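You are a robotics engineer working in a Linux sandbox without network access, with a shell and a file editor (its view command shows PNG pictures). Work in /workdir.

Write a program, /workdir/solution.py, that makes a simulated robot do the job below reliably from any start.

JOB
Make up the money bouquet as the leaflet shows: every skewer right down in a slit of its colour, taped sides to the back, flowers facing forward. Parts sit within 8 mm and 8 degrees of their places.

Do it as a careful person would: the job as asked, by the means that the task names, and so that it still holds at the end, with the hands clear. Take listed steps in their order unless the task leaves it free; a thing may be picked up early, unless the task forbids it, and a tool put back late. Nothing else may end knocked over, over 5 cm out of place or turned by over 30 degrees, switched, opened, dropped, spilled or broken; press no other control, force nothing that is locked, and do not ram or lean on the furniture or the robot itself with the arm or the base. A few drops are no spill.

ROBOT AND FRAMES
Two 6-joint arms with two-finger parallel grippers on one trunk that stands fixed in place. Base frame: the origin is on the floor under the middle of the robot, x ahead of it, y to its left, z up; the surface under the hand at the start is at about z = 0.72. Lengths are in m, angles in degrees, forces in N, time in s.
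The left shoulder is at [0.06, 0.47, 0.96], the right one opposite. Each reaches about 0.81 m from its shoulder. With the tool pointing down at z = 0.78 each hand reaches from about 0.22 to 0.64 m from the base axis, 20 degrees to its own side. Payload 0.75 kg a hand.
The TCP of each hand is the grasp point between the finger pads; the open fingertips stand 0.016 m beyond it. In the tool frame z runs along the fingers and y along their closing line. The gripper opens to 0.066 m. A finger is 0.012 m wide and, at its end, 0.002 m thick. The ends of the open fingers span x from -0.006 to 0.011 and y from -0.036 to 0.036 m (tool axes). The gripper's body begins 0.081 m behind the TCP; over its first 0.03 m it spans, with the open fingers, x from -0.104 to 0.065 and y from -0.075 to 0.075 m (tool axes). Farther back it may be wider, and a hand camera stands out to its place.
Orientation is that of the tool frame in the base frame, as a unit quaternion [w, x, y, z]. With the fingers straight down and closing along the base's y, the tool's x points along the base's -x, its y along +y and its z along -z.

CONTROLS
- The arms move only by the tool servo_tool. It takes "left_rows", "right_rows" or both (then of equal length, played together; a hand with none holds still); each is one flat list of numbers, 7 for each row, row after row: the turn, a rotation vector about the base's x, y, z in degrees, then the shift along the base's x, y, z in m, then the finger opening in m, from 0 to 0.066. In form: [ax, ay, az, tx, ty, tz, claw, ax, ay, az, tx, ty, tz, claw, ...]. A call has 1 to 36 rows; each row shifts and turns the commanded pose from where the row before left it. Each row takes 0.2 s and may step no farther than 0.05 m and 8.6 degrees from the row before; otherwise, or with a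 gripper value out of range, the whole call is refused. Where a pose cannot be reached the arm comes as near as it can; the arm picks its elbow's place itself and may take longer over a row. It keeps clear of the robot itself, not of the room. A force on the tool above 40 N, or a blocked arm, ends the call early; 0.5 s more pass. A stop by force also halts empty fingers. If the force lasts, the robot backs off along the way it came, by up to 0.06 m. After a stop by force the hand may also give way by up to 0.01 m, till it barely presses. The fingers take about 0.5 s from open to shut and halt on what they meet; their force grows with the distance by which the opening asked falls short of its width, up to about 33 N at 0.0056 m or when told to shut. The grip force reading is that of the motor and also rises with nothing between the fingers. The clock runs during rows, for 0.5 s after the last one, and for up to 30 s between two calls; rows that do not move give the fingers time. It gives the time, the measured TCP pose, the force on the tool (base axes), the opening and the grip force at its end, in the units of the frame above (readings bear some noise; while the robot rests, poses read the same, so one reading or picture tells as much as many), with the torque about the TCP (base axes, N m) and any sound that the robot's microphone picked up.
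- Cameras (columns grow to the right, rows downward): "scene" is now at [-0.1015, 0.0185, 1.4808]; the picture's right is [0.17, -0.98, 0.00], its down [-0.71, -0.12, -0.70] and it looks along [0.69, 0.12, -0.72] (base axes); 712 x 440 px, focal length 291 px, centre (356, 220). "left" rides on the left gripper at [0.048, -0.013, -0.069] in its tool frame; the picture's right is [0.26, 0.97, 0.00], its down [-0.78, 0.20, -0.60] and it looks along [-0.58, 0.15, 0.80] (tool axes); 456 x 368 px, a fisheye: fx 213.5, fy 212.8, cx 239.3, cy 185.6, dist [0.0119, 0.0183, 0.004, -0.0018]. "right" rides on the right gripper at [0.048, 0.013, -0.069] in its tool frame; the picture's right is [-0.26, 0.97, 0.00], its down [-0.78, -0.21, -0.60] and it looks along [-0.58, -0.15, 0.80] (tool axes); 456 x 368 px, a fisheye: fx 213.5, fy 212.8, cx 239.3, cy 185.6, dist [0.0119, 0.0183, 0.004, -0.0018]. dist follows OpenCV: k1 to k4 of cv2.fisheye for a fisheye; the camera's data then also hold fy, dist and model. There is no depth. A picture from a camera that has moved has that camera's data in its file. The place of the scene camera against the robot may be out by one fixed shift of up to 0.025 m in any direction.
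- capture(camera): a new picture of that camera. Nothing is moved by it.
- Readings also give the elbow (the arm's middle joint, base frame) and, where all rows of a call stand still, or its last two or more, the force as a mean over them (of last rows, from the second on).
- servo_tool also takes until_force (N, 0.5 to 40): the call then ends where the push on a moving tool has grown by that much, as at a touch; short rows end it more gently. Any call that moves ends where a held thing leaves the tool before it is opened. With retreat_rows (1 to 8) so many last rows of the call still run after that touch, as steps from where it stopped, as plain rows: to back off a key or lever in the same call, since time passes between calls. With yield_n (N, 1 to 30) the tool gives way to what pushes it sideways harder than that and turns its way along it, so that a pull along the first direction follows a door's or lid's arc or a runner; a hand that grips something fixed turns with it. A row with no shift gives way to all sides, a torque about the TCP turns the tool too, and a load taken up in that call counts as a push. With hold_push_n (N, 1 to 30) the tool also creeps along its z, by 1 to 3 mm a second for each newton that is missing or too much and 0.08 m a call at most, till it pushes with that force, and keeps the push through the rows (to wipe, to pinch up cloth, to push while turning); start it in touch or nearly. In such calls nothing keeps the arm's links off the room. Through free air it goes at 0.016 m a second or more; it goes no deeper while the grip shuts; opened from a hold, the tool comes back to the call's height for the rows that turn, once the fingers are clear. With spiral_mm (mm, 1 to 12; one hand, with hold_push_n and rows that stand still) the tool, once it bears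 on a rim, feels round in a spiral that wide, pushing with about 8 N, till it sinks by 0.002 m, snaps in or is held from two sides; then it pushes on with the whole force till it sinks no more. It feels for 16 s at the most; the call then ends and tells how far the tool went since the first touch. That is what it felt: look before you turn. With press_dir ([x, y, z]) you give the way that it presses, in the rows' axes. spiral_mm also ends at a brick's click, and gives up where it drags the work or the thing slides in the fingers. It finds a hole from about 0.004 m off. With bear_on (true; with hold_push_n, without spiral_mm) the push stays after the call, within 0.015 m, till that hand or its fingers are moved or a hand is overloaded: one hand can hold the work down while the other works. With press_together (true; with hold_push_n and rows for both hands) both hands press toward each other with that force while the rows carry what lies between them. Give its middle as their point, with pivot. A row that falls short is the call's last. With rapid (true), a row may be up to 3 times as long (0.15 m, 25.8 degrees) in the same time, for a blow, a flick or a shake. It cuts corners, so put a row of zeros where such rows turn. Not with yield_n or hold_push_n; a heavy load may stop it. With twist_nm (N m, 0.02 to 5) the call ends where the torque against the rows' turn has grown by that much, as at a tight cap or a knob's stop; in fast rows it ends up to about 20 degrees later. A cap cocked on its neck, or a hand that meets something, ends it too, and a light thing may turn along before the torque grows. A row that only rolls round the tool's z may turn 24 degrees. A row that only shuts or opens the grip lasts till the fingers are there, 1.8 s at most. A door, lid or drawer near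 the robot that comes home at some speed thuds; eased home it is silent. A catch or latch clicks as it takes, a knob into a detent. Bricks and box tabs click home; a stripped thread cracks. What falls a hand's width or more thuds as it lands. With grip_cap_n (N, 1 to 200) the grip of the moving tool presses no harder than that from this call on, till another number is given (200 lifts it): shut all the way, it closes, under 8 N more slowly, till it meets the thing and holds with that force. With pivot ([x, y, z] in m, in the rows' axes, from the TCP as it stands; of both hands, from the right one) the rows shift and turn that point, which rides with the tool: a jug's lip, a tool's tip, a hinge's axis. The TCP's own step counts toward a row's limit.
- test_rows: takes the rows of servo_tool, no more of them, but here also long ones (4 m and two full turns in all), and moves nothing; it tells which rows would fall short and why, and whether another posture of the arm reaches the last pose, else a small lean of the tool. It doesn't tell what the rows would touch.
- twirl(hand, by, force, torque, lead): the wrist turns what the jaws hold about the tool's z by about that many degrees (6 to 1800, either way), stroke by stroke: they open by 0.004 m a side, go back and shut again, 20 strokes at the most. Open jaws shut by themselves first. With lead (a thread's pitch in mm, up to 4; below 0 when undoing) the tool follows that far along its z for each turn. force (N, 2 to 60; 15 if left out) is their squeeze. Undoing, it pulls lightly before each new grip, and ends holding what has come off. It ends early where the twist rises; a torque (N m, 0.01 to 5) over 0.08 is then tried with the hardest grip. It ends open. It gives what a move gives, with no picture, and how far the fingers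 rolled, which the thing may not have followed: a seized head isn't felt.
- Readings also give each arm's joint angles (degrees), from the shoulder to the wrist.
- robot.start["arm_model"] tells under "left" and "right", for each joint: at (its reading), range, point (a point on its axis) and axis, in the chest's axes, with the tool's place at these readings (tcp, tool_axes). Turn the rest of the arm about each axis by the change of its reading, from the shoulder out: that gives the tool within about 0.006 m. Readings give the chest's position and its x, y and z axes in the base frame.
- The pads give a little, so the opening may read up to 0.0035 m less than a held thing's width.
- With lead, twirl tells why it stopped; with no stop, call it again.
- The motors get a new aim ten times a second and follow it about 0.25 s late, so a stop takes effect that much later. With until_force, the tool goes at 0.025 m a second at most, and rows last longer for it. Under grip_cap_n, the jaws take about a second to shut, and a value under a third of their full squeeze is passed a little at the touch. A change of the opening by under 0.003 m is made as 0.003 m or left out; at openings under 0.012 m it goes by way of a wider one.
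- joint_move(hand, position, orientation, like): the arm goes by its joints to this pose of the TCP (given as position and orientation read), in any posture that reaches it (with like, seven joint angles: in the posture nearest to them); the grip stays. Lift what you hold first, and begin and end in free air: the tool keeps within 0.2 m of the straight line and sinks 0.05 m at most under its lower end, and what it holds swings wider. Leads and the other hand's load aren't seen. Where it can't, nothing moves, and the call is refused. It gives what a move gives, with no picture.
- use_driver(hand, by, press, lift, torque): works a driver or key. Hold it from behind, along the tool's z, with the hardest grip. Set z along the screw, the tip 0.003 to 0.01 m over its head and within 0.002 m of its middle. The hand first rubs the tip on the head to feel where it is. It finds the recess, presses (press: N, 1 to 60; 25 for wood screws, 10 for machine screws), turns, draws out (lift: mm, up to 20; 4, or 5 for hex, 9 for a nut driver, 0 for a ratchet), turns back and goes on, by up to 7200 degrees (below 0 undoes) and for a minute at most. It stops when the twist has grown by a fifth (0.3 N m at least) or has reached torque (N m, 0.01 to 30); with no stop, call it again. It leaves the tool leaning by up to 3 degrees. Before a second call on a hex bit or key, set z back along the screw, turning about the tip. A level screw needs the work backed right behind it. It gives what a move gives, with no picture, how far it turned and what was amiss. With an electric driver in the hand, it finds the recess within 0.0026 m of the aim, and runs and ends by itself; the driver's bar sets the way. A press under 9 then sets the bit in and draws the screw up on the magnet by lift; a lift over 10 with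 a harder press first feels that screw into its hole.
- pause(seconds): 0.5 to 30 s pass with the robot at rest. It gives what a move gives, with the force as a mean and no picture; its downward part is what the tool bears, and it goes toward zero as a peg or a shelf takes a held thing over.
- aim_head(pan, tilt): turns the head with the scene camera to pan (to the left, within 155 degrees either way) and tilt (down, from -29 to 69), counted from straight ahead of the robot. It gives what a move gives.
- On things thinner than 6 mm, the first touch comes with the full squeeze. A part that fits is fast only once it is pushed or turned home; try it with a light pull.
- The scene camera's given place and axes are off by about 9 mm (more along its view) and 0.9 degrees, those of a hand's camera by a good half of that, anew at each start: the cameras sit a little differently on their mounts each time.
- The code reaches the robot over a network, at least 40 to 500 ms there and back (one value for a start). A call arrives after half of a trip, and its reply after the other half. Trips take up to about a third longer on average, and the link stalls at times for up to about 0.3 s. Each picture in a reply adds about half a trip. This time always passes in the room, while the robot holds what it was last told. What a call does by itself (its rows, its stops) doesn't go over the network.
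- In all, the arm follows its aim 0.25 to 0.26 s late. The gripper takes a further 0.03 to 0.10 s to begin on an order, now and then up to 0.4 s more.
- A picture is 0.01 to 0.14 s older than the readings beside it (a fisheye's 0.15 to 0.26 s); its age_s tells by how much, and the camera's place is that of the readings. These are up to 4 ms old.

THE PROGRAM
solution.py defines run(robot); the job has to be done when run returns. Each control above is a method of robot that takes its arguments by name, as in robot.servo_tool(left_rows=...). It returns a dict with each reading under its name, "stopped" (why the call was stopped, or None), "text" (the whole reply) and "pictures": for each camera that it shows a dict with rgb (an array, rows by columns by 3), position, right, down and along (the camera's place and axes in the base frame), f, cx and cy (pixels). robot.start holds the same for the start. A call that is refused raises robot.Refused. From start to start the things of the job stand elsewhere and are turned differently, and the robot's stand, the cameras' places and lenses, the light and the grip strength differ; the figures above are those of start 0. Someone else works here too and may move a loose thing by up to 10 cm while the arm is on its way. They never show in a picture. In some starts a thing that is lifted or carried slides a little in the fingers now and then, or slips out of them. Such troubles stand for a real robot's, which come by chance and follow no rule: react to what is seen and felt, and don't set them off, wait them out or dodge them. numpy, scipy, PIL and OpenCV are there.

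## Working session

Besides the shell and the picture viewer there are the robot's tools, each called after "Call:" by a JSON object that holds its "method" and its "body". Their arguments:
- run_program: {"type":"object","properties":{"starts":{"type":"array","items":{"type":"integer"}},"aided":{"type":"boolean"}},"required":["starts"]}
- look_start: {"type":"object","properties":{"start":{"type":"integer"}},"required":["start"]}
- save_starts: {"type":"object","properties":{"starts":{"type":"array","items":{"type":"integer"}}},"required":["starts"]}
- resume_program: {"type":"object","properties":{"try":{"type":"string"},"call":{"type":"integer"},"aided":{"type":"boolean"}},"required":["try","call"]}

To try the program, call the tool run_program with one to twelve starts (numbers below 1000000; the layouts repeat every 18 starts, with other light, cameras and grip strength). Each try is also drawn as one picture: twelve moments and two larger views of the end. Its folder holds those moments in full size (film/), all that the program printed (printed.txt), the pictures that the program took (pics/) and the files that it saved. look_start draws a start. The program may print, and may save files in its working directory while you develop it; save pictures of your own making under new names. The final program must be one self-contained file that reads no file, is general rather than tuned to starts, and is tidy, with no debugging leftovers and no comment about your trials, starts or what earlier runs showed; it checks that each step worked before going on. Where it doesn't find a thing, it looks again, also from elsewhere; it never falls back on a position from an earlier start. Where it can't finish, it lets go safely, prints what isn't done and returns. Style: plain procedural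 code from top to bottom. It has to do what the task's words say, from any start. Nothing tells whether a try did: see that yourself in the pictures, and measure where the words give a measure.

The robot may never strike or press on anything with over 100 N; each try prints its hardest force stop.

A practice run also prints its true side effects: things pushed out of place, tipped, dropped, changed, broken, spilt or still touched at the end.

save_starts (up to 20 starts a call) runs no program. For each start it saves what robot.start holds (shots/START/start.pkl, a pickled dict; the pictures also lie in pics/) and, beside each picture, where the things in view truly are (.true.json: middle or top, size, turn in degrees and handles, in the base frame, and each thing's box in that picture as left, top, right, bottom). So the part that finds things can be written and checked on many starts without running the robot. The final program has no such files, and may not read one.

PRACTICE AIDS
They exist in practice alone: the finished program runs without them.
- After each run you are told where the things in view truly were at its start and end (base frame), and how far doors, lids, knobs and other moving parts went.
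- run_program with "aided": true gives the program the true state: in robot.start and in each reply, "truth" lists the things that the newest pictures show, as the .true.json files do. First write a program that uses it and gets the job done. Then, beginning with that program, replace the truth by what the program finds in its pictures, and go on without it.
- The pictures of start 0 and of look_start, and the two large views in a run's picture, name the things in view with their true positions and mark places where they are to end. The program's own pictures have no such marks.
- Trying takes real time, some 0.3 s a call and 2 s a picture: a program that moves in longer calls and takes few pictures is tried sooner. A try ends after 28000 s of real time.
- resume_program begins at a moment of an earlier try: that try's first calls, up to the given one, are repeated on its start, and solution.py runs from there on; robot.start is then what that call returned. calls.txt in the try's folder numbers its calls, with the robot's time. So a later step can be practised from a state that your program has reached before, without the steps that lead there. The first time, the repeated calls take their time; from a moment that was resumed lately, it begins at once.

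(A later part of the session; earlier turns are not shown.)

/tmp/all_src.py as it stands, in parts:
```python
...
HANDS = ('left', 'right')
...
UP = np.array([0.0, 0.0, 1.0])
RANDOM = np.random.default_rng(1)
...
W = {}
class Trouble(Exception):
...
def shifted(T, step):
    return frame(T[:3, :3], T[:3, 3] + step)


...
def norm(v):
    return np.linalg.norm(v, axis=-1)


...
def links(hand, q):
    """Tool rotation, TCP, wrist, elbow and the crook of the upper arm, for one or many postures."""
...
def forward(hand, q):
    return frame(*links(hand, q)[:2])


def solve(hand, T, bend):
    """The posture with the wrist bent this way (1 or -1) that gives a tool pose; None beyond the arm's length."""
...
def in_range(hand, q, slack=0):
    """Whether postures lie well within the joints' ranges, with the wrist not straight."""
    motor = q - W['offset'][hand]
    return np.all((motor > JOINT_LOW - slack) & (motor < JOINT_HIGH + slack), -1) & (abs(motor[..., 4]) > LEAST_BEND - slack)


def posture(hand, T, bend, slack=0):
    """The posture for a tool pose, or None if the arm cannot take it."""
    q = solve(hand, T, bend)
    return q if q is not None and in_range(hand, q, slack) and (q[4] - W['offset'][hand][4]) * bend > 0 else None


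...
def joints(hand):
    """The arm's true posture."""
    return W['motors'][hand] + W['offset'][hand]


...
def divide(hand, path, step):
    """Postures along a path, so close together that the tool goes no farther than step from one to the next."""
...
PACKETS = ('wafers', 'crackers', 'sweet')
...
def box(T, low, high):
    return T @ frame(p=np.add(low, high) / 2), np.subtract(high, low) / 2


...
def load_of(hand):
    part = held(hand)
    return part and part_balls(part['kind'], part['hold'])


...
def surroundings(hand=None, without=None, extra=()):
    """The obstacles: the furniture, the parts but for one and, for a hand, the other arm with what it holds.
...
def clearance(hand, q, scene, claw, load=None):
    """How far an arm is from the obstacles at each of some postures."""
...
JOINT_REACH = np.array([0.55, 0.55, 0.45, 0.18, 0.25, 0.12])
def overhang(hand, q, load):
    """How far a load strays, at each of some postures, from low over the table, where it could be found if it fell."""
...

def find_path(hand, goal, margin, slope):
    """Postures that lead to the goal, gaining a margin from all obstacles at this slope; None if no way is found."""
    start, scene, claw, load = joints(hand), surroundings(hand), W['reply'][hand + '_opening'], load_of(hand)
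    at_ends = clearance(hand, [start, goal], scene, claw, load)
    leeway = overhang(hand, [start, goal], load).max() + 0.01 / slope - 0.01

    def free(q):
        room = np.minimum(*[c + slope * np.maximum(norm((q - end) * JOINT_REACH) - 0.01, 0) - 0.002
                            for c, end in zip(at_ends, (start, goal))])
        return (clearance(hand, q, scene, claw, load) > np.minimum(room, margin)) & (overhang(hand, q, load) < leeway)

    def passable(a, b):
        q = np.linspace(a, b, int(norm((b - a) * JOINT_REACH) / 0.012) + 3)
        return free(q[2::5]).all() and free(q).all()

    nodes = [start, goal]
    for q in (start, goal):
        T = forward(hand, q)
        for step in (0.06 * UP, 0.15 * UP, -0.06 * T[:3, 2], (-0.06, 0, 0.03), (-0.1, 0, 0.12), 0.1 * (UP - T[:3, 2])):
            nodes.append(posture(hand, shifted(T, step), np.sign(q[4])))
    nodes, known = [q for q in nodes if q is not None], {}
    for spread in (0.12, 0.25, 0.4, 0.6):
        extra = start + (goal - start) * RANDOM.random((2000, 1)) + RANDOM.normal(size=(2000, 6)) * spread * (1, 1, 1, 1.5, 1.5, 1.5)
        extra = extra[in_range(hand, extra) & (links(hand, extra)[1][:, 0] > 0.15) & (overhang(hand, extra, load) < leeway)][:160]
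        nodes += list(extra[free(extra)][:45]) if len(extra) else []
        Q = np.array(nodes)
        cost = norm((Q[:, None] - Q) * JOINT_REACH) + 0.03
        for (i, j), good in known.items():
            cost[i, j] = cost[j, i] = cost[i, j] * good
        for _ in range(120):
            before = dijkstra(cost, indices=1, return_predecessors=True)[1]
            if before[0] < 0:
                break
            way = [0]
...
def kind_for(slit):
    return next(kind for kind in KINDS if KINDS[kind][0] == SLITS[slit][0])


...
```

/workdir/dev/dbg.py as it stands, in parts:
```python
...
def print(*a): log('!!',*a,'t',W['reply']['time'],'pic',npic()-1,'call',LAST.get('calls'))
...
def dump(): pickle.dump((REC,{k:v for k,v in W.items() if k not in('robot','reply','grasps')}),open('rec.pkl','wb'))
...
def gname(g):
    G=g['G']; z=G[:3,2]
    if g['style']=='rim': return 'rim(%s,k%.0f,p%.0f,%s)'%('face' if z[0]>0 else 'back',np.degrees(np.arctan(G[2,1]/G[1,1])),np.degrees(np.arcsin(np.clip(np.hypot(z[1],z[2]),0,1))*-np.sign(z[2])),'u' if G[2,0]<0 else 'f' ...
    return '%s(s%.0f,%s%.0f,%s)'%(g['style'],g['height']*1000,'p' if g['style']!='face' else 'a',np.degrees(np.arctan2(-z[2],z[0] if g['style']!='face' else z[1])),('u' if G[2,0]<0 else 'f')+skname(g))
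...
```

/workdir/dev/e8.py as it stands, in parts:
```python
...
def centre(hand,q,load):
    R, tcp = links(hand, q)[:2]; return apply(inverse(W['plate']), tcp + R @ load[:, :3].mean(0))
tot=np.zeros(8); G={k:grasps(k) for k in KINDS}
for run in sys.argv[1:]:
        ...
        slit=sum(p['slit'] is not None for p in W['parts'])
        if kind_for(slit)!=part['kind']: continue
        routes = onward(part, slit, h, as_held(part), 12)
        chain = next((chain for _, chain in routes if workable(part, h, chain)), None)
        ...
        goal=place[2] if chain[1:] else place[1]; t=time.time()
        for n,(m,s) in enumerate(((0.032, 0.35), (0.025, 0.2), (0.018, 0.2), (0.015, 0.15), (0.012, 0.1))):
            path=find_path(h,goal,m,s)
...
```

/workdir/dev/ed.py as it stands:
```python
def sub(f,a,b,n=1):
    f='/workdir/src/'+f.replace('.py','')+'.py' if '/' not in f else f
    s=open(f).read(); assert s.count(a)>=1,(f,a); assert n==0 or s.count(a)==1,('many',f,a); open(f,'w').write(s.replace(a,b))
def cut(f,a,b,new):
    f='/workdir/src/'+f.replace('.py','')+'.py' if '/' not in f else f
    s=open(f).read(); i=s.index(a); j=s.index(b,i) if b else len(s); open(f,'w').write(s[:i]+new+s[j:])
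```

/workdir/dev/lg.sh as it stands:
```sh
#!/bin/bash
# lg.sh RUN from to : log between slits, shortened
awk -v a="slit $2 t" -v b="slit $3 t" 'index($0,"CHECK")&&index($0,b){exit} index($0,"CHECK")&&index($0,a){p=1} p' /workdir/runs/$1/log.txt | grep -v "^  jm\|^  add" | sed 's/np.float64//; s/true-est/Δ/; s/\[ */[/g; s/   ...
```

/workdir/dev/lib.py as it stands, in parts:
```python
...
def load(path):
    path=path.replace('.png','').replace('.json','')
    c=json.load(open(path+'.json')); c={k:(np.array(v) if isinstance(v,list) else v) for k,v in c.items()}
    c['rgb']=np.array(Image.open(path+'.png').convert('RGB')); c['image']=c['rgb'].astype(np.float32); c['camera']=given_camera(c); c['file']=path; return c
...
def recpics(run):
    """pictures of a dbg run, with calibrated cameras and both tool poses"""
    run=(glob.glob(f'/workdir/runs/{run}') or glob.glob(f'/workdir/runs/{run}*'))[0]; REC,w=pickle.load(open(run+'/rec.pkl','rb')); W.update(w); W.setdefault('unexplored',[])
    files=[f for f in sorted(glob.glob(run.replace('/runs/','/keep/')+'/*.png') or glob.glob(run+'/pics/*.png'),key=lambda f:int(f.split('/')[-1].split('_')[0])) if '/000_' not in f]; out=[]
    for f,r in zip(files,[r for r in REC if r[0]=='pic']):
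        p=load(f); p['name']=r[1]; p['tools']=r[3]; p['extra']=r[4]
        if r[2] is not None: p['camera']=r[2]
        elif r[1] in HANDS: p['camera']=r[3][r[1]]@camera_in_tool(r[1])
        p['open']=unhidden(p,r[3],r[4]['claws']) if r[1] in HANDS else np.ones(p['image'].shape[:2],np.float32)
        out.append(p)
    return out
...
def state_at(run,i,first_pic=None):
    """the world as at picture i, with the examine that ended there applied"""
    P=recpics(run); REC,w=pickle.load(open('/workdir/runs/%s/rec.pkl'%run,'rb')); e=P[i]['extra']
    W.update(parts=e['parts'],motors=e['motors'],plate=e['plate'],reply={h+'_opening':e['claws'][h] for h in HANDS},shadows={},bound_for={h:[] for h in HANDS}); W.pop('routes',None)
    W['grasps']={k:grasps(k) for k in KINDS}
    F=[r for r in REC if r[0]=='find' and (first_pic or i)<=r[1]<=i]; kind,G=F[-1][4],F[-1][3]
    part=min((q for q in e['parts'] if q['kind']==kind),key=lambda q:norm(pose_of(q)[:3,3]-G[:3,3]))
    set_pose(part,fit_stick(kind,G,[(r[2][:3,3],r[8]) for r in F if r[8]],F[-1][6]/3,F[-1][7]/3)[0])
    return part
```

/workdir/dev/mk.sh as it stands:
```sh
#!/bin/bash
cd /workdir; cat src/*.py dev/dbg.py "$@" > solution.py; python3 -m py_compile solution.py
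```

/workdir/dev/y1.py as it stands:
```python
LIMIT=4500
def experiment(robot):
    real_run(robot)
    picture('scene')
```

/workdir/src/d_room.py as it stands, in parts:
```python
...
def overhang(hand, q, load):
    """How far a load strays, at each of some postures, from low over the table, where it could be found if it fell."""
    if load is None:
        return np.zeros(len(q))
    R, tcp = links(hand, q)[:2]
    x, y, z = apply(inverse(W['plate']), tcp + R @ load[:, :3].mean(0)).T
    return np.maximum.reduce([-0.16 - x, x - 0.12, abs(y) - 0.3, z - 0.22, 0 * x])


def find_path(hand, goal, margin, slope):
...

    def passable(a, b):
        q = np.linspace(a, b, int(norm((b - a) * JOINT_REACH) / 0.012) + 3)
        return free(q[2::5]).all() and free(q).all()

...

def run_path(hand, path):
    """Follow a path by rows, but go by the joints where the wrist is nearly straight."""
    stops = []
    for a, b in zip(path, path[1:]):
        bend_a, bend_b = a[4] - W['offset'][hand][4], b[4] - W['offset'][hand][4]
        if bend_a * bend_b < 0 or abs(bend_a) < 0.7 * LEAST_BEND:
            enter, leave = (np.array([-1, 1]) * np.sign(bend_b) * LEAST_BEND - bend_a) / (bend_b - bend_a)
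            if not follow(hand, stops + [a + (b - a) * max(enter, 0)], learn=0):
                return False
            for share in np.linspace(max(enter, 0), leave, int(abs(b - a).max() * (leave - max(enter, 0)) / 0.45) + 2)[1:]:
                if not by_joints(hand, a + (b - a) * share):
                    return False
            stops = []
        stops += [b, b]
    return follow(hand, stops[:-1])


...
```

```bash
cd /workdir && tail -10 /tmp/bash_jobs.1000/b1a296b4a04b/stdout; python3 - <<'EOF'
s=open('/workdir/dev/e8.py').read()
s=s.replace("        if kind_for(slit)!=part['kind']: continue\n","        if kind_for(slit)!=part['kind'] or part['kind'] not in PACKETS: continue\n")
i=s.index("        for n,(m,s) in enumerate")
s=s[:i]+"""        start=joints(h); sc=surroundings(h); q=np.linspace(start,goal,12); cl=W['reply'][h+'_opening']
        print(part['kind'],gname(part['grasp']),np.degrees(start).round(),np.degrees(goal).round(),(centre(h,q[[0,-1]],load)*1000).round().tolist())
        print('  clear',(clearance(h,q,sc,cl,load)*1000).round(),'\\n  noload',(clearance(h,q,sc,cl)*1000).round(),'\\n  over',(overhang(h,q,load)*1000).round())
"""
open('/workdir/dev/e9.py','w').write(s)
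EOF
python3 dev/e9.py 039_start69
```

```text
036_start30 m0/10 m0/19 m0/27 m0/24 m1/24 NONE m3/17 m2/63 m0/10 m1/19 m1/9 m0/24
036_start32 m0/64 m0/12 m0/53 m0/19 m1/15 NONE NONE m1/33 m0/12 NONE m0/26 m0/11
036_start33 m0/26 m0/14 m0/28 m0/17 m1/36 m2/34 NONE m2/51 m0/15 m4/21 m0/14 m0/11
039_start65 m0/11 m0/9 m0/11 m0/20 m1/35 NONE m2/19 m0/22 m0/12 m4/28 m0/17 m0/43
[ 42.    26.   985.     0.   105.69   0.     0.25   0.  ]
036_start35 m0/24 m0/10 m0/52 m0/18 m1/19 NONE NONE m0/21 m0/20 NONE m0/32 m0/71
039_start69 m0/47 m0/15 m0/22 m0/21 m1/20 m2/24 NONE m1/15 m0/12 m4/17 m0/20 m0/33
039_start70 m0/19 m0/25 m0/14 m0/16 m0/13 m4/19 NONE m0/25 m0/11 m3/18 m0/22 m0/47 m0/56
039_start71 m0/25 m0/53 m0/52 m0/21 m1/26 NONE m4/61 m2/51 m0/13 NONE m0/19 m1/55
[  42.     24.   1174.     24.     80.74    0.      0.21    0.  ]
wafers face(s156,a60,u) [  8.  26.  83.  32.  67. -94.] [ 19.   6. 112.  64.  51. -35.] [[90.0, -226.0, 92.0], [-35.0, -94.0, 161.0]]
  clear [  6.  -4.  -9.   0. -10.  -6.  -1.  11.  21.  30.  39.  49.] 
  noload [25. 16. 15.  2.  2. -4.  4. 15. 25. 35. 46. 50.] 
  over [ 0.  0.  0.  0.  0.  0.  0.  0. -0. -0. -0. -0.]
crackers face(s134,a45,u) [  -7.   24.   97.   48.   71. -119.] [ 51.  11. 104.   6.  35.  41.] [[49.0, -302.0, 81.0], [-96.0, -1.0, 116.0]]
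  clear [ 18.  13.   1. -10. -10.  -0.  11.  12.  25.  26.  16.  36.] 
  noload [50. 25.  2. -7. -3. -0. 13. 23. 39. 38. 43. 50.] 
  over [ 2.  0.  0.  0.  0. -0. -0. -0. -0. -0. -0. -0.]
sweet tips(s39,p20,f)<-15,0> [  59.   33.  105.   10.   61. -161.] [  69.   28.   94.  -13.   30. -137.] [[-164.0, -31.0, -39.0], [-112.0, 131.0, 105.0]]
  clear [18. 16. 10. 16.  7. 15. 29. 39. 39. 40. 47. 50.] 
  noload [26. 32. 36. 41. 47. 50. 50. 50. 50. 50. 50. 50.] 
  over [ 4. -0. -0. -0. -0. -0. -0. -0. -0. -0. -0. -0.]
```

```bash
cd /workdir && python3 - <<'EOF'
s=open('/workdir/dev/e8.py').read()
i=s.index("        for n,(m,s) in enumerate")
s=s[:i].replace("tot=np.zeros(8);","import copy; CASES=[];")+"""        if part['kind'] in PACKETS+('greeting',) or slit==4: CASES.append((part['kind'],h,goal,copy.deepcopy({k:v for k,v in W.items() if k not in('grasps','routes','views')})))
pickle.dump(CASES,open('/workdir/dev/cases_%s.pkl'%sys.argv[1],'wb'))
"""
open('/workdir/dev/e10.py','w').write(s)
EOF
cat > dev/e11.py <<'EOF'
exec(open('/workdir/dev/lib.py').read())
out=[]; tot=np.zeros(4)
for kind,h,goal,w in pickle.load(open('/workdir/dev/cases_%s.pkl'%sys.argv[1],'rb')):
    W.update(w); t=time.time()
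    for n,(m,s) in enumerate(((0.032, 0.35), (0.025, 0.2), (0.018, 0.2), (0.015, 0.15), (0.012, 0.1))):
        path=find_path(h,goal,m,s)
        if path: break
    c=len(divide(h,path,0.03)) if path else 0
    out.append(kind[0]+('%d/%d'%(n,c) if path else 'NONE')); tot+=bool(path),n,c,time.time()-t
print(*out,tot)
EOF
export OPENBLAS_NUM_THREADS=1; python3 dev/e10.py 036_start30 036_start32 036_start33 039_start65 & python3 dev/e10.py 036_start35 039_start69 039_start70 039_start71; wait
python3 - <<'EOF'
exec(open('/workdir/dev/ed.py').read())
cut('d_room',"    nodes = [start, goal]\n","        Q = np.array(nodes)","""    nodes, known = [start, goal], {}
    for spread in (0.12, 0.25, 0.4, 0.6):
        extra = start + (goal - start) * RANDOM.random((2000, 1)) + RANDOM.normal(size=(2000, 6)) * spread * (1, 1, 1, 1.5, 1.5, 1.5)
        extra = extra[in_range(hand, extra) & (links(hand, extra)[1][:, 0] > 0.15) & (overhang(hand, extra, load) < leeway)][:160]
        nodes += list(extra[free(extra)][:45]) if len(extra) else []
        for index, end in enumerate((start, goal)):
            T = forward(hand, end)
            steps = [0.06 * UP, 0.13 * UP, -0.06 * T[:3, 2], (-0.1, 0, 0.12), 0.1 * (UP - T[:3, 2])] * (spread < 0.2)
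            for step in steps + list(RANDOM.normal(0.04 * UP, 0.05, (40, 3)))[:0 if spread < 0.2 else 40]:
                q = posture(hand, shifted(T, step), np.sign(end[4]))
                if q is not None and passable(end, q):
                    known[(0, len(nodes)) if index == 0 else (len(nodes), 1)] = True
                    nodes.append(q)
""")
EOF
python3 dev/e11.py 036_start30 & python3 dev/e11.py 036_start35; wait
```

```text
nNONE wNONE c3/13 s0/10 g2/21 n1/13 wNONE cNONE s0/18 gNONE n1/16 wNONE cNONE s0/22 gNONE n1/21 wNONE cNONE s0/23 g0/25 [ 10.    48.   182.   276.71]
n0/18 wNONE cNONE s0/22 gNONE n1/15 wNONE c4/19 s0/13 gNONE n0/30 wNONE c3/26 s0/15 gNONE n1/22 wNONE cNONE sNONE gNONE [  9.    53.   180.   283.62]
```

```bash
cd /workdir && cat > dev/e12.py <<'EOF'
exec(open('/workdir/dev/lib.py').read())
for kind,h,goal,w in pickle.load(open('/workdir/dev/cases_036_start35.pkl','rb'))[1:10]:
    if kind in ('note','sweet'): continue
    W.update(w); start=joints(h); sc=surroundings(h); cl=W['reply'][h+'_opening']; load=load_of(h); T=forward(h,start)
    print(kind,np.degrees(start).round(),np.degrees(goal).round())
    for name,q0,d in (('up',start,UP),('goal up',goal,UP),('goal back',goal,-forward(h,goal)[:3,2])):
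        q=np.array([solve(h,shifted(forward(h,q0),d*s),np.sign(q0[4])) for s in np.arange(0,0.17,0.02)])
        print('  ',name,(clearance(h,q,sc,cl,load)*1000).round(),'dist',(norm((q-q0)*JOINT_REACH)*1000).round()[[2,4,8]],'over',(overhang(h,q,load)*1000).round()[[0,4,6,8]])
    q=np.linspace(start,goal,12); print('   line',(clearance(h,q,sc,cl,load)*1000).round(),(overhang(h,q,load)*1000).round())
EOF
python3 dev/e12.py
```

```text
wafers [  2.  25.  85.  32.  71. -98.] [ 33.  11. 137. 124.  43. -62.]
   up [10. 10. 10. 16. 26. 34. 34. 35. 39.] dist [ 48. 101. 237.] over [ 0.  0.  0. 32.]
   goal up [50. 50. 50. 50. 50. 50. 50. 50. 50.] dist [ 83. 162. 302.] over [-0. -0. -0. 26.]
   goal back [50. 50. 50. 50. 50. 50. 50. 50. 50.] dist [ 96. 200. 429.] over [-0. -0. -0. -0.]
   line [ 10.  -7.  -7. -10. -15. -15.  -5.  18.   9.  15.  31.  50.] [ 0.  0.  0.  0.  0. -0. -0. -0. -0. -0. -0. -0.]
crackers [-18.  30.  97.  57.  84.  50.] [ 41.  12. 131. 121.  39.  68.]
   up [18. 38. 43. 47. 50. 50. 50. 50. 50.] dist [ 46.  90. 176.] over [ 0.  0.  0. 20.]
   goal up [50. 50. 50. 50. 50. 50. 50. 50. 50.] dist [ 76. 149. 283.] over [-0. -0. -0. 32.]
   goal back [50. 50. 50. 50. 50. 50. 50. 50. 50.] dist [ 92. 188. 397.] over [-0. -0. -0. -0.]
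   line [ 18.  20.  -7.  -6. -10. -19.  -5. -10.  -7.   9.  31.  50.] [ 0.  0.  0.  0.  0.  0.  0. -0. -0. -0. -0. -0.]
greeting [ 12.   8. 150.  22. -24. -11.] [ 71.  29. 107. 103. -62. -57.]
   up [18. 38. 50. 50. 50. 50. 50. 50. 50.] dist [122. 315. 593.] over [1. 1. 1. 1.]
   goal up [16. 27. 30. 34. 36. 36. 36. 39. 50.] dist [ 53. 103. 192.] over [-0. -0. 10. 50.]
   goal back [ 16.  27.  45.  50.  37.  23.   8.  -7. -25.] dist [ 62. 122. 236.] over [-0. -0. 21. 56.]
   line [ 18.  31.  37.  14.  -4.  -4. -16. -16. -12. -12.   2.  16.] [ 1.  0.  0.  0.  0.  0.  0.  0.  0. -0. -0. -0.]
wafers [  8.  26.  83.  32.  67. -94.] [ 19.   7. 118.  66.  54. -34.]
   up [ 6.  7.  8. 15. 26. 33. 33. 34. 38.] dist [ 48. 102. 243.] over [ 0.  0.  0. 32.]
   goal up [50. 50. 50. 50. 50. 50. 50. 50. 50.] dist [ 55. 107. 213.] over [-0. -0. 29. 69.]
   goal back [50. 50. 50. 50. 50. 50. 50. 50. 50.] dist [ 70. 138. 272.] over [-0. -0. -0.  7.]
   line [ 6. -5. -8. -8. -5. -2. -2.  4. 21. 37. 45. 50.] [ 0.  0.  0.  0.  0.  0. -0. -0. -0. -0. -0. -0.]
crackers [  -7.   24.   97.   48.   71. -119.] [ 30.   8. 111.  41.  48. -42.]
   up [18. 38. 43. 47. 50. 50. 50. 50. 50.] dist [ 46.  92. 190.] over [ 2.  2.  2. 21.]
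   goal up [50. 50. 50. 50. 50. 50. 50. 50. 50.] dist [ 54. 108. 224.] over [-0. -0. 14. 54.]
   goal back [50. 50. 50. 50. 50. 50. 50. 50. 50.] dist [ 62. 121. 236.] over [-0. -0. -0. 24.]
   line [ 18.  20.   8.  -4. -10. -10.   8.  21.  23.  31.  42.  50.] [ 2.  0.  0.  0.  0.  0. -0. -0. -0. -0. -0. -0.]
greeting [ 26.  15. 150.  33. -42. -11.] [ 74.  38.  96.  95. -69. -56.]
   up [15. 35. 50. 50. 50. 50. 50. 50. 50.] dist [114. 227. 445.] over [1. 1. 1. 1.]
   goal up [16. 28. 31. 35. 37. 37. 37. 40. 50.] dist [ 50.  96. 178.] over [-0. -0. 10. 50.]
   goal back [ 16.  25.  42.  36.  22.   8.  -7. -26. -45.] dist [ 57. 113. 217.] over [-0. -0. 30. 68.]
   line [ 15.  27.  38.  22.   0.   1.  -5.  -9. -14.  -9.   3.  16.] [ 1. -0.  0.  0.  0.  0.  0.  0. -0. -0. -0. -0.]
```

```bash
cd /workdir && python3 - <<'EOF'
exec(open('/workdir/dev/ed.py').read())
cut('d_room',"    nodes, known = [start, goal], {}\n","        Q = np.array(nodes)","""    nodes = [start, goal]
    for q in (start, goal):
        T = forward(hand, q)
        for step in (0.06 * UP, 0.15 * UP, -0.06 * T[:3, 2], (-0.06, 0, 0.03), (-0.1, 0, 0.12), 0.1 * (UP - T[:3, 2])):
            nodes.append(posture(hand, shifted(T, step), np.sign(q[4])))
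    nodes, known = [q for q in nodes if q is not None], {}
    for spread in (0.12, 0.25, 0.4, 0.6):
        extra = start + (goal - start) * RANDOM.random((2000, 1)) + RANDOM.normal(size=(2000, 6)) * spread * (1, 1, 1, 1.5, 1.5, 1.5)
        extra = extra[in_range(hand, extra) & (links(hand, extra)[1][:, 0] > 0.15) & (overhang(hand, extra, load) < leeway)][:160]
        nodes += list(extra[free(extra)][:45]) if len(extra) else []
""")
sub('d_room',"abs(y) - 0.3, z - 0.22,","abs(y) - 0.3, z - 0.3,")
EOF
export OPENBLAS_NUM_THREADS=1; python3 dev/e11.py 036_start30 & python3 dev/e11.py 036_start35; wait
```

```text
n0/18 wNONE cNONE s0/26 gNONE n1/23 w2/26 c2/20 s1/12 g1/23 n0/21 w0/27 c0/28 s0/15 g1/25 n1/26 w0/36 cNONE s2/79 g4/25 [ 16.    31.   430.   126.89]
n1/29 wNONE c3/16 s0/13 g1/21 n0/15 w4/35 cNONE s0/18 gNONE n1/24 wNONE cNONE s0/22 gNONE n0/22 w3/35 cNONE s0/26 gNONE [ 12.    45.   276.   168.91]
```

```bash
cd /workdir && cp src/d_room.py /tmp/d_room_prm.py && python3 - <<'EOF'
exec(open('/workdir/dev/ed.py').read())
cut('d_room',"    def passable(a, b):\n","def run_path(",'''    def reach(a, b):
        q = np.linspace(a, b, int(norm((b - a) * JOINT_REACH) / 0.012) + 3)
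        for begin in range(1, len(q), 8):
            good = free(q[begin:begin + 8])
            if not good.all():
                return q[max(begin + good.argmin() - 2, 0)]
        return b

    def grow(tree, aim):
        way = tree[norm((np.array([way[-1] for way in tree]) - aim) * JOINT_REACH).argmin()]
        end = reach(way[-1], aim)
        tree += [way + [way[-1] + (end - way[-1]) * share] for share in (1 / 3, 2 / 3)] + [way + [end]]
        return tree[-1]

    # A tree of ways grows from either end, first up and back, then at random, till they have met a few times.
    aims, trees, paths = [(0, goal)], ([[start]], [[goal]]), []
    for side, q in enumerate((start, goal)):
        T = forward(hand, q)
        for step in (0.15 * UP, -0.06 * T[:3, 2], (-0.06, 0, 0.03), (-0.1, 0, 0.12), 0.1 * (UP - T[:3, 2])):
            aims.append((side, posture(hand, shifted(T, step), np.sign(q[4]))))
    spread = np.outer(RANDOM.uniform(0.12, 0.6, 4000), (1, 1, 1, 1.5, 1.5, 1.5))
    extra = RANDOM.normal(start + (goal - start) * RANDOM.random((4000, 1)), spread)
    extra = extra[in_range(hand, extra) & (links(hand, extra)[1][:, 0] > 0.15) & (overhang(hand, extra, load) < leeway)][:400]
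    aims += [(count % 2, q) for count, q in enumerate(extra)]
    for side, aim in aims:
        if aim is not None and len(paths) < 3:
            way = grow(trees[side], aim)
            if way[-1] is goal:
                return [start, goal]
            back = grow(trees[1 - side], way[-1])
            if back[-1] is way[-1]:
                paths.append((way + back[-2::-1])[::1 - 2 * side])
    if not paths:
        return None
    path = min(paths, key=lambda path: norm(np.diff(path, axis=0) * JOINT_REACH).sum())
    for _ in range(2):
        stops, path = [q for a, b in zip(path, path[1:]) for q in ((a + b) / 2, b)], [start]
        while stops:
            last = next((k for k in range(len(stops) - 1, 0, -1) if reach(path[-1], stops[k]) is stops[k]), 0)
            path, stops = path + [stops[last]], stops[last + 1:]
    return path


''')
EOF
export OPENBLAS_NUM_THREADS=1; python3 dev/e11.py 036_start30 & python3 dev/e11.py 036_start35; wait
```

```text
n1/36 w1/34 c0/21 s0/14 g0/34 n0/15 w0/47 c2/29 s0/24 g0/39 n1/20 w2/39 c0/25 s0/24 g0/24 n0/22 w1/47 c0/29 s0/35 g0/25 [ 20.     8.   583.    74.51]
n0/14 w1/47 c0/27 s0/23 g0/30 n1/33 w0/31 c0/22 s1/13 g0/26 n0/21 w1/26 c0/29 s0/14 g0/30 n1/25 w3/63 c1/29 sNONE g0/31 [ 19.    13.   534.    82.18]
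```

```bash
cd /workdir && python3 - <<'EOF'
exec(open('/workdir/dev/ed.py').read())
sub('d_room',"""        tree += [way + [way[-1] + (end - way[-1]) * share] for share in (1 / 3, 2 / 3)] + [way + [end]]
        return tree[-1]
""","""        new = [way + [q] for q in [*np.linspace(way[-1], end, 4)[1:3], end] if q is aim or in_range(hand, q)]
        tree += new
        return new[-1] if new else way
""")
sub('d_room',"""        stops, path = [q for a, b in zip(path, path[1:]) for q in ((a + b) / 2, b)], [start]
""","""        stops, path = [q for a, b in zip(path, path[1:]) for q in ((a + b) / 2, b) if q is b or in_range(hand, q)], [start]
""")
EOF
cat > dev/e13.py <<'EOF'
exec(open('/workdir/dev/lib.py').read())
new=find_path; s=open('/tmp/d_room_prm.py').read(); exec(s[s.index('def find_path'):s.index('def run_path')]); old=find_path
tot=np.zeros((2,7)); worst=[]
for run in sys.argv[1:]:
    REC,w=pickle.load(open('/workdir/runs/%s/rec.pkl'%run,'rb')); W.update(w); W['unexplored'] = [box(W['plate'], (-0.25, 0.37, -0.1), (0.3, 1, 0.06))]
    P=[r for r in REC if r[0]=='pic'][44:]
    for a,b in zip(P,P[1:]):
        h=b[1]; e=b[4]
        if h not in HANDS or abs(a[4]['motors'][h]-e['motors'][h]).max()<0.2 or any(p['hand']==h for p in e['parts']): continue
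        W.update(parts=e['parts'],motors=dict(e['motors']),plate=e['plate'],reply={x+'_opening':e['claws'][x] for x in HANDS},shadows={},bound_for={x:[] for x in HANDS})
        goal=joints(h); W['motors'][h]=a[4]['motors'][h]
        if clearance(h,joints(h),surroundings(h),0.04)[0]<0.005: continue
        r=[]
        for v,f in enumerate((old,new)):
            t=time.time()
            for n,(m,s) in enumerate(((0.025, 0.2), (0.018, 0.2), (0.015, 0.15), (0.012, 0.1))):
                path=f(h,goal,m,s)
                if path: break
            q=np.array(divide(h,path,0.03)) if path else []
            flips=sum(x[4]*y[4]<0 for x,y in zip(q,q[1:])); r.append(len(q))
            tot[v]+=1,bool(path),n,len(q),time.time()-t,flips,len(path or [])
        worst.append(r)
print(tot,sorted(worst,key=lambda r:-r[1])[:5])
EOF
export OPENBLAS_NUM_THREADS=1; python3 dev/e13.py 039_start65 039_start68 & python3 dev/e13.py 039_start69 039_start63; wait
```

```text
[[ 192.    187.     19.   5464.     77.05   43.    529.  ]
 [ 192.    192.      3.   5870.     25.14   46.    556.  ]] [[68, 68], [66, 66], [62, 65], [48, 65], [0, 64]]
[[ 165.    160.     19.   4921.     82.21   35.    452.  ]
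 [ 165.    165.      3.   5327.     28.18   38.    476.  ]] [[69, 72], [0, 68], [66, 63], [0, 62], [62, 62]]
```

```bash
cd /workdir && sed -i 's/abs(y) - 0.3, z - 0.3,/abs(y) - 0.3, z - 0.26,/' src/d_room.py; export OPENBLAS_NUM_THREADS=1; python3 dev/e11.py 036_start30 & python3 dev/e11.py 036_start35; wait; bash dev/lg.sh 039_start70 10 11 210 | head -24;  bash dev/lg.sh 039_start63 11 12 250 | head -24
```

```text
n1/30 w2/37 c0/29 s0/14 g0/23 n0/15 w2/33 c2/30 s0/24 g0/23 n1/20 w1/35 c0/26 s0/18 g0/28 n0/24 w1/31 c0/32 s0/21 g0/32 [ 20.   10.  525.  141.4]
n0/12 w2/46 c0/23 s0/26 g0/40 n1/16 w2/21 c0/28 s1/14 g0/21 n0/26 w1/35 c0/29 s0/14 g0/25 n1/28 w4/39 c0/36 s4/72 g0/32 [ 20.    16.   583.   158.83]
CHECK 1031 slit 10 t 2274.1 real 1722 cpu 108 pic 152
 examine r True pic 152-153 rot [-0.6 -0.1] tip [0.1 -0.8 0.4] sd 0.3 0.5 33 Δ [-0.2 0.6 0.1] tilt 90/90 yaw 161
 PICK red daisy ('right', 5.0, 'edge(s18,p-140,f) > face(s100,a120,f)')
 glance r True pic 154 rot [-0. 0.] tip [-0.1 -0.2 -0.5] sd 1.5 0.7 3 Δ [0.2 1. 0.2] tilt 90/90 yaw 161
 grip r 0.0048 33.6
 PASS r edge(s18,p-140,f) > face(s100,a120,f) call 1049
REFUSED joint_move it found no way there; nothing moved
 step_aside r call 1050
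 examine l True pic 155-156 rot [-0.8 -0. ] tip [-1.9 -0.4 0. ] sd 0.3 5.0 22 Δ [1.5 -1. 1.2] tilt 79/80 yaw 168
 grip l 0.0147 12.6
 PUT l face(s100,a120,f) call 1071
 examine r True pic 157-158 rot [0.6 0.2] tip [-2.3 -2.2 -1.1] sd 0.6 0.7 33 Δ [4.2 1.4 -0.4] tilt 38/38 yaw -99
 home l [3.1 0.7 0.9]
 examine r False pic 159-161 159x 160x 161x Δ [-10.6 4.1 -16.3] tilt 28/40 yaw -89
 slide to 25: 19 23 23 aside [-2.8 4.4]
 examine r False pic 162-165 162x 164x 165x rot [-1.6 7.3] tip [-16.4 -3.6 1.2] sd 5.7 5.0 2 Δ [-5.9 3.9 -17.5] tilt 25/39 yaw -89
 examine r True pic 170-174 170x 172x 173x rot [-6.1 -3.7] tip [-13.9 -26.6 23.6] sd 3.0 2.4 23 Δ [11.8 0.8 -11.4] tilt 25/21 yaw -89
 find_in_hand True Δ [11.8 0.8 -11.4] tilt 25/21 yaw -89
!! red slit: it has moved in the fingers t 2533.8 pic 174 call 1140
 PASS l face(s100,a151,f) > edge(s18,p-160,u) call 1140
 examine r True pic 175-179 175x 177x 178x rot [-18.8 20.8] tip [-14.7 -15.8 -7.8] sd 0.9 0.8 33 Δ [2.8 -0.4 0. ] tilt 53/55 yaw 149
!! red slit: the grasp is out of reach t 2584.1 pic 179 call 1157
 PUT l face(s100,a133,f) call 1157
 examine r True pic 180-181 rot [-0.1 1. ] tip [-2.3 0.3 -1.4] sd 0.4 0.8 33 Δ [4. -0.9 0.3] tilt 38/38 yaw -94
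CHECK 1212 slit 11 t 2667.5 real 2082 cpu 218 pic 183
 examine r True pic 183-184 rot [2. -0.] tip [0.4 -1.3 0.5] sd 0.4 0.7 33 Δ [3.9 -0.7 0.9] tilt 90/90 yaw 168
 PICK orange daisy ('left', 4.9, 'edge(s18,p-160,f) > face(s100,a75,u)')
 glance l True pic 185 rot [0. -0.] tip [0.4 2.4 -1.5] sd 1.5 0.7 3 Δ [1.9 1.3 0.5] tilt 90/90 yaw 168
 grip l 0.0048 33.0
 PASS l edge(s18,p-160,f) > face(s100,a75,u) call 1236
 examine r True pic 186-187 rot [1.4 -2.2] tip [2. 0.8 1.1] sd 0.4 0.9 23 Δ [1.1 -1.5 -3. ] tilt 49/48 yaw 17
 grip r 0.0148 12.3
 PUT r face(s100,a75,u) call 1262
 step_aside r call 1262
 step_aside r call 1263
 examine l True pic 188-189 rot [2.3 -5.9] tip [2.6 1.1 0.1] sd 0.6 0.9 33 Δ [5.3 1.4 -0.5] tilt 38/44 yaw -78
!! orange slit: the slit is out of reach t 2834.7 pic 189 call 1273
 PASS r face(s100,a77,u) > edge(s18,p-160,u) call 1273
 examine l True pic 190-192 rot [-2.6 6.6] tip [-4.5 -7. -6.2] sd 0.3 0.4 233 Δ [0.3 -0.3 0.5] tilt 47/47 yaw 22
 grip l 0.0048 33.7
 PASS l edge(s18,p-160,u) > face(s100,a75,u) call 1299
 examine r True pic 193-195 193x rot [1. -0.1] tip [-1.8 -0.1 -0. ] sd 0.3 5.0 22 Δ [1.4 2. 0.9] tilt 85/86 yaw -41
 grip r 0.0148 12.7
 PUT r face(s100,a75,u) call 1325
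 examine l True pic 196-198 rot [-1.5 -2. ] tip [2.6 0.6 -0.6] sd 0.6 0.5 333 Δ [2.4 0.3 -0.6] tilt 39/39 yaw -79
 home r [0.8 -1.4 1.2]
 examine l True pic 199-200 rot [0. -0.] tip [0.7 -0.2 -0.2] sd 0.6 0.8 23 Δ [1.8 0.6 -0.9] tilt 40/40 yaw -78
 enter True [1.8 -0.8 10.4] [0.7 -1.1 7.1] [0.1 -0.5 3.4] [0. 0.3 0.7] [0. 0.3 -1.5] [0.4 -0.8 -4.5] [0.5 -0.2 -7.4] call 1349
```

```bash
cd /workdir && sed -i 's/abs(y) - 0.3, z - 0.26,/abs(y) - 0.3, z - 0.28,/' src/d_room.py && mkdir -p bak/040 && cp -r src bak/040/ && bash dev/mk.sh dev/y1.py
```

```text
(no output)
```

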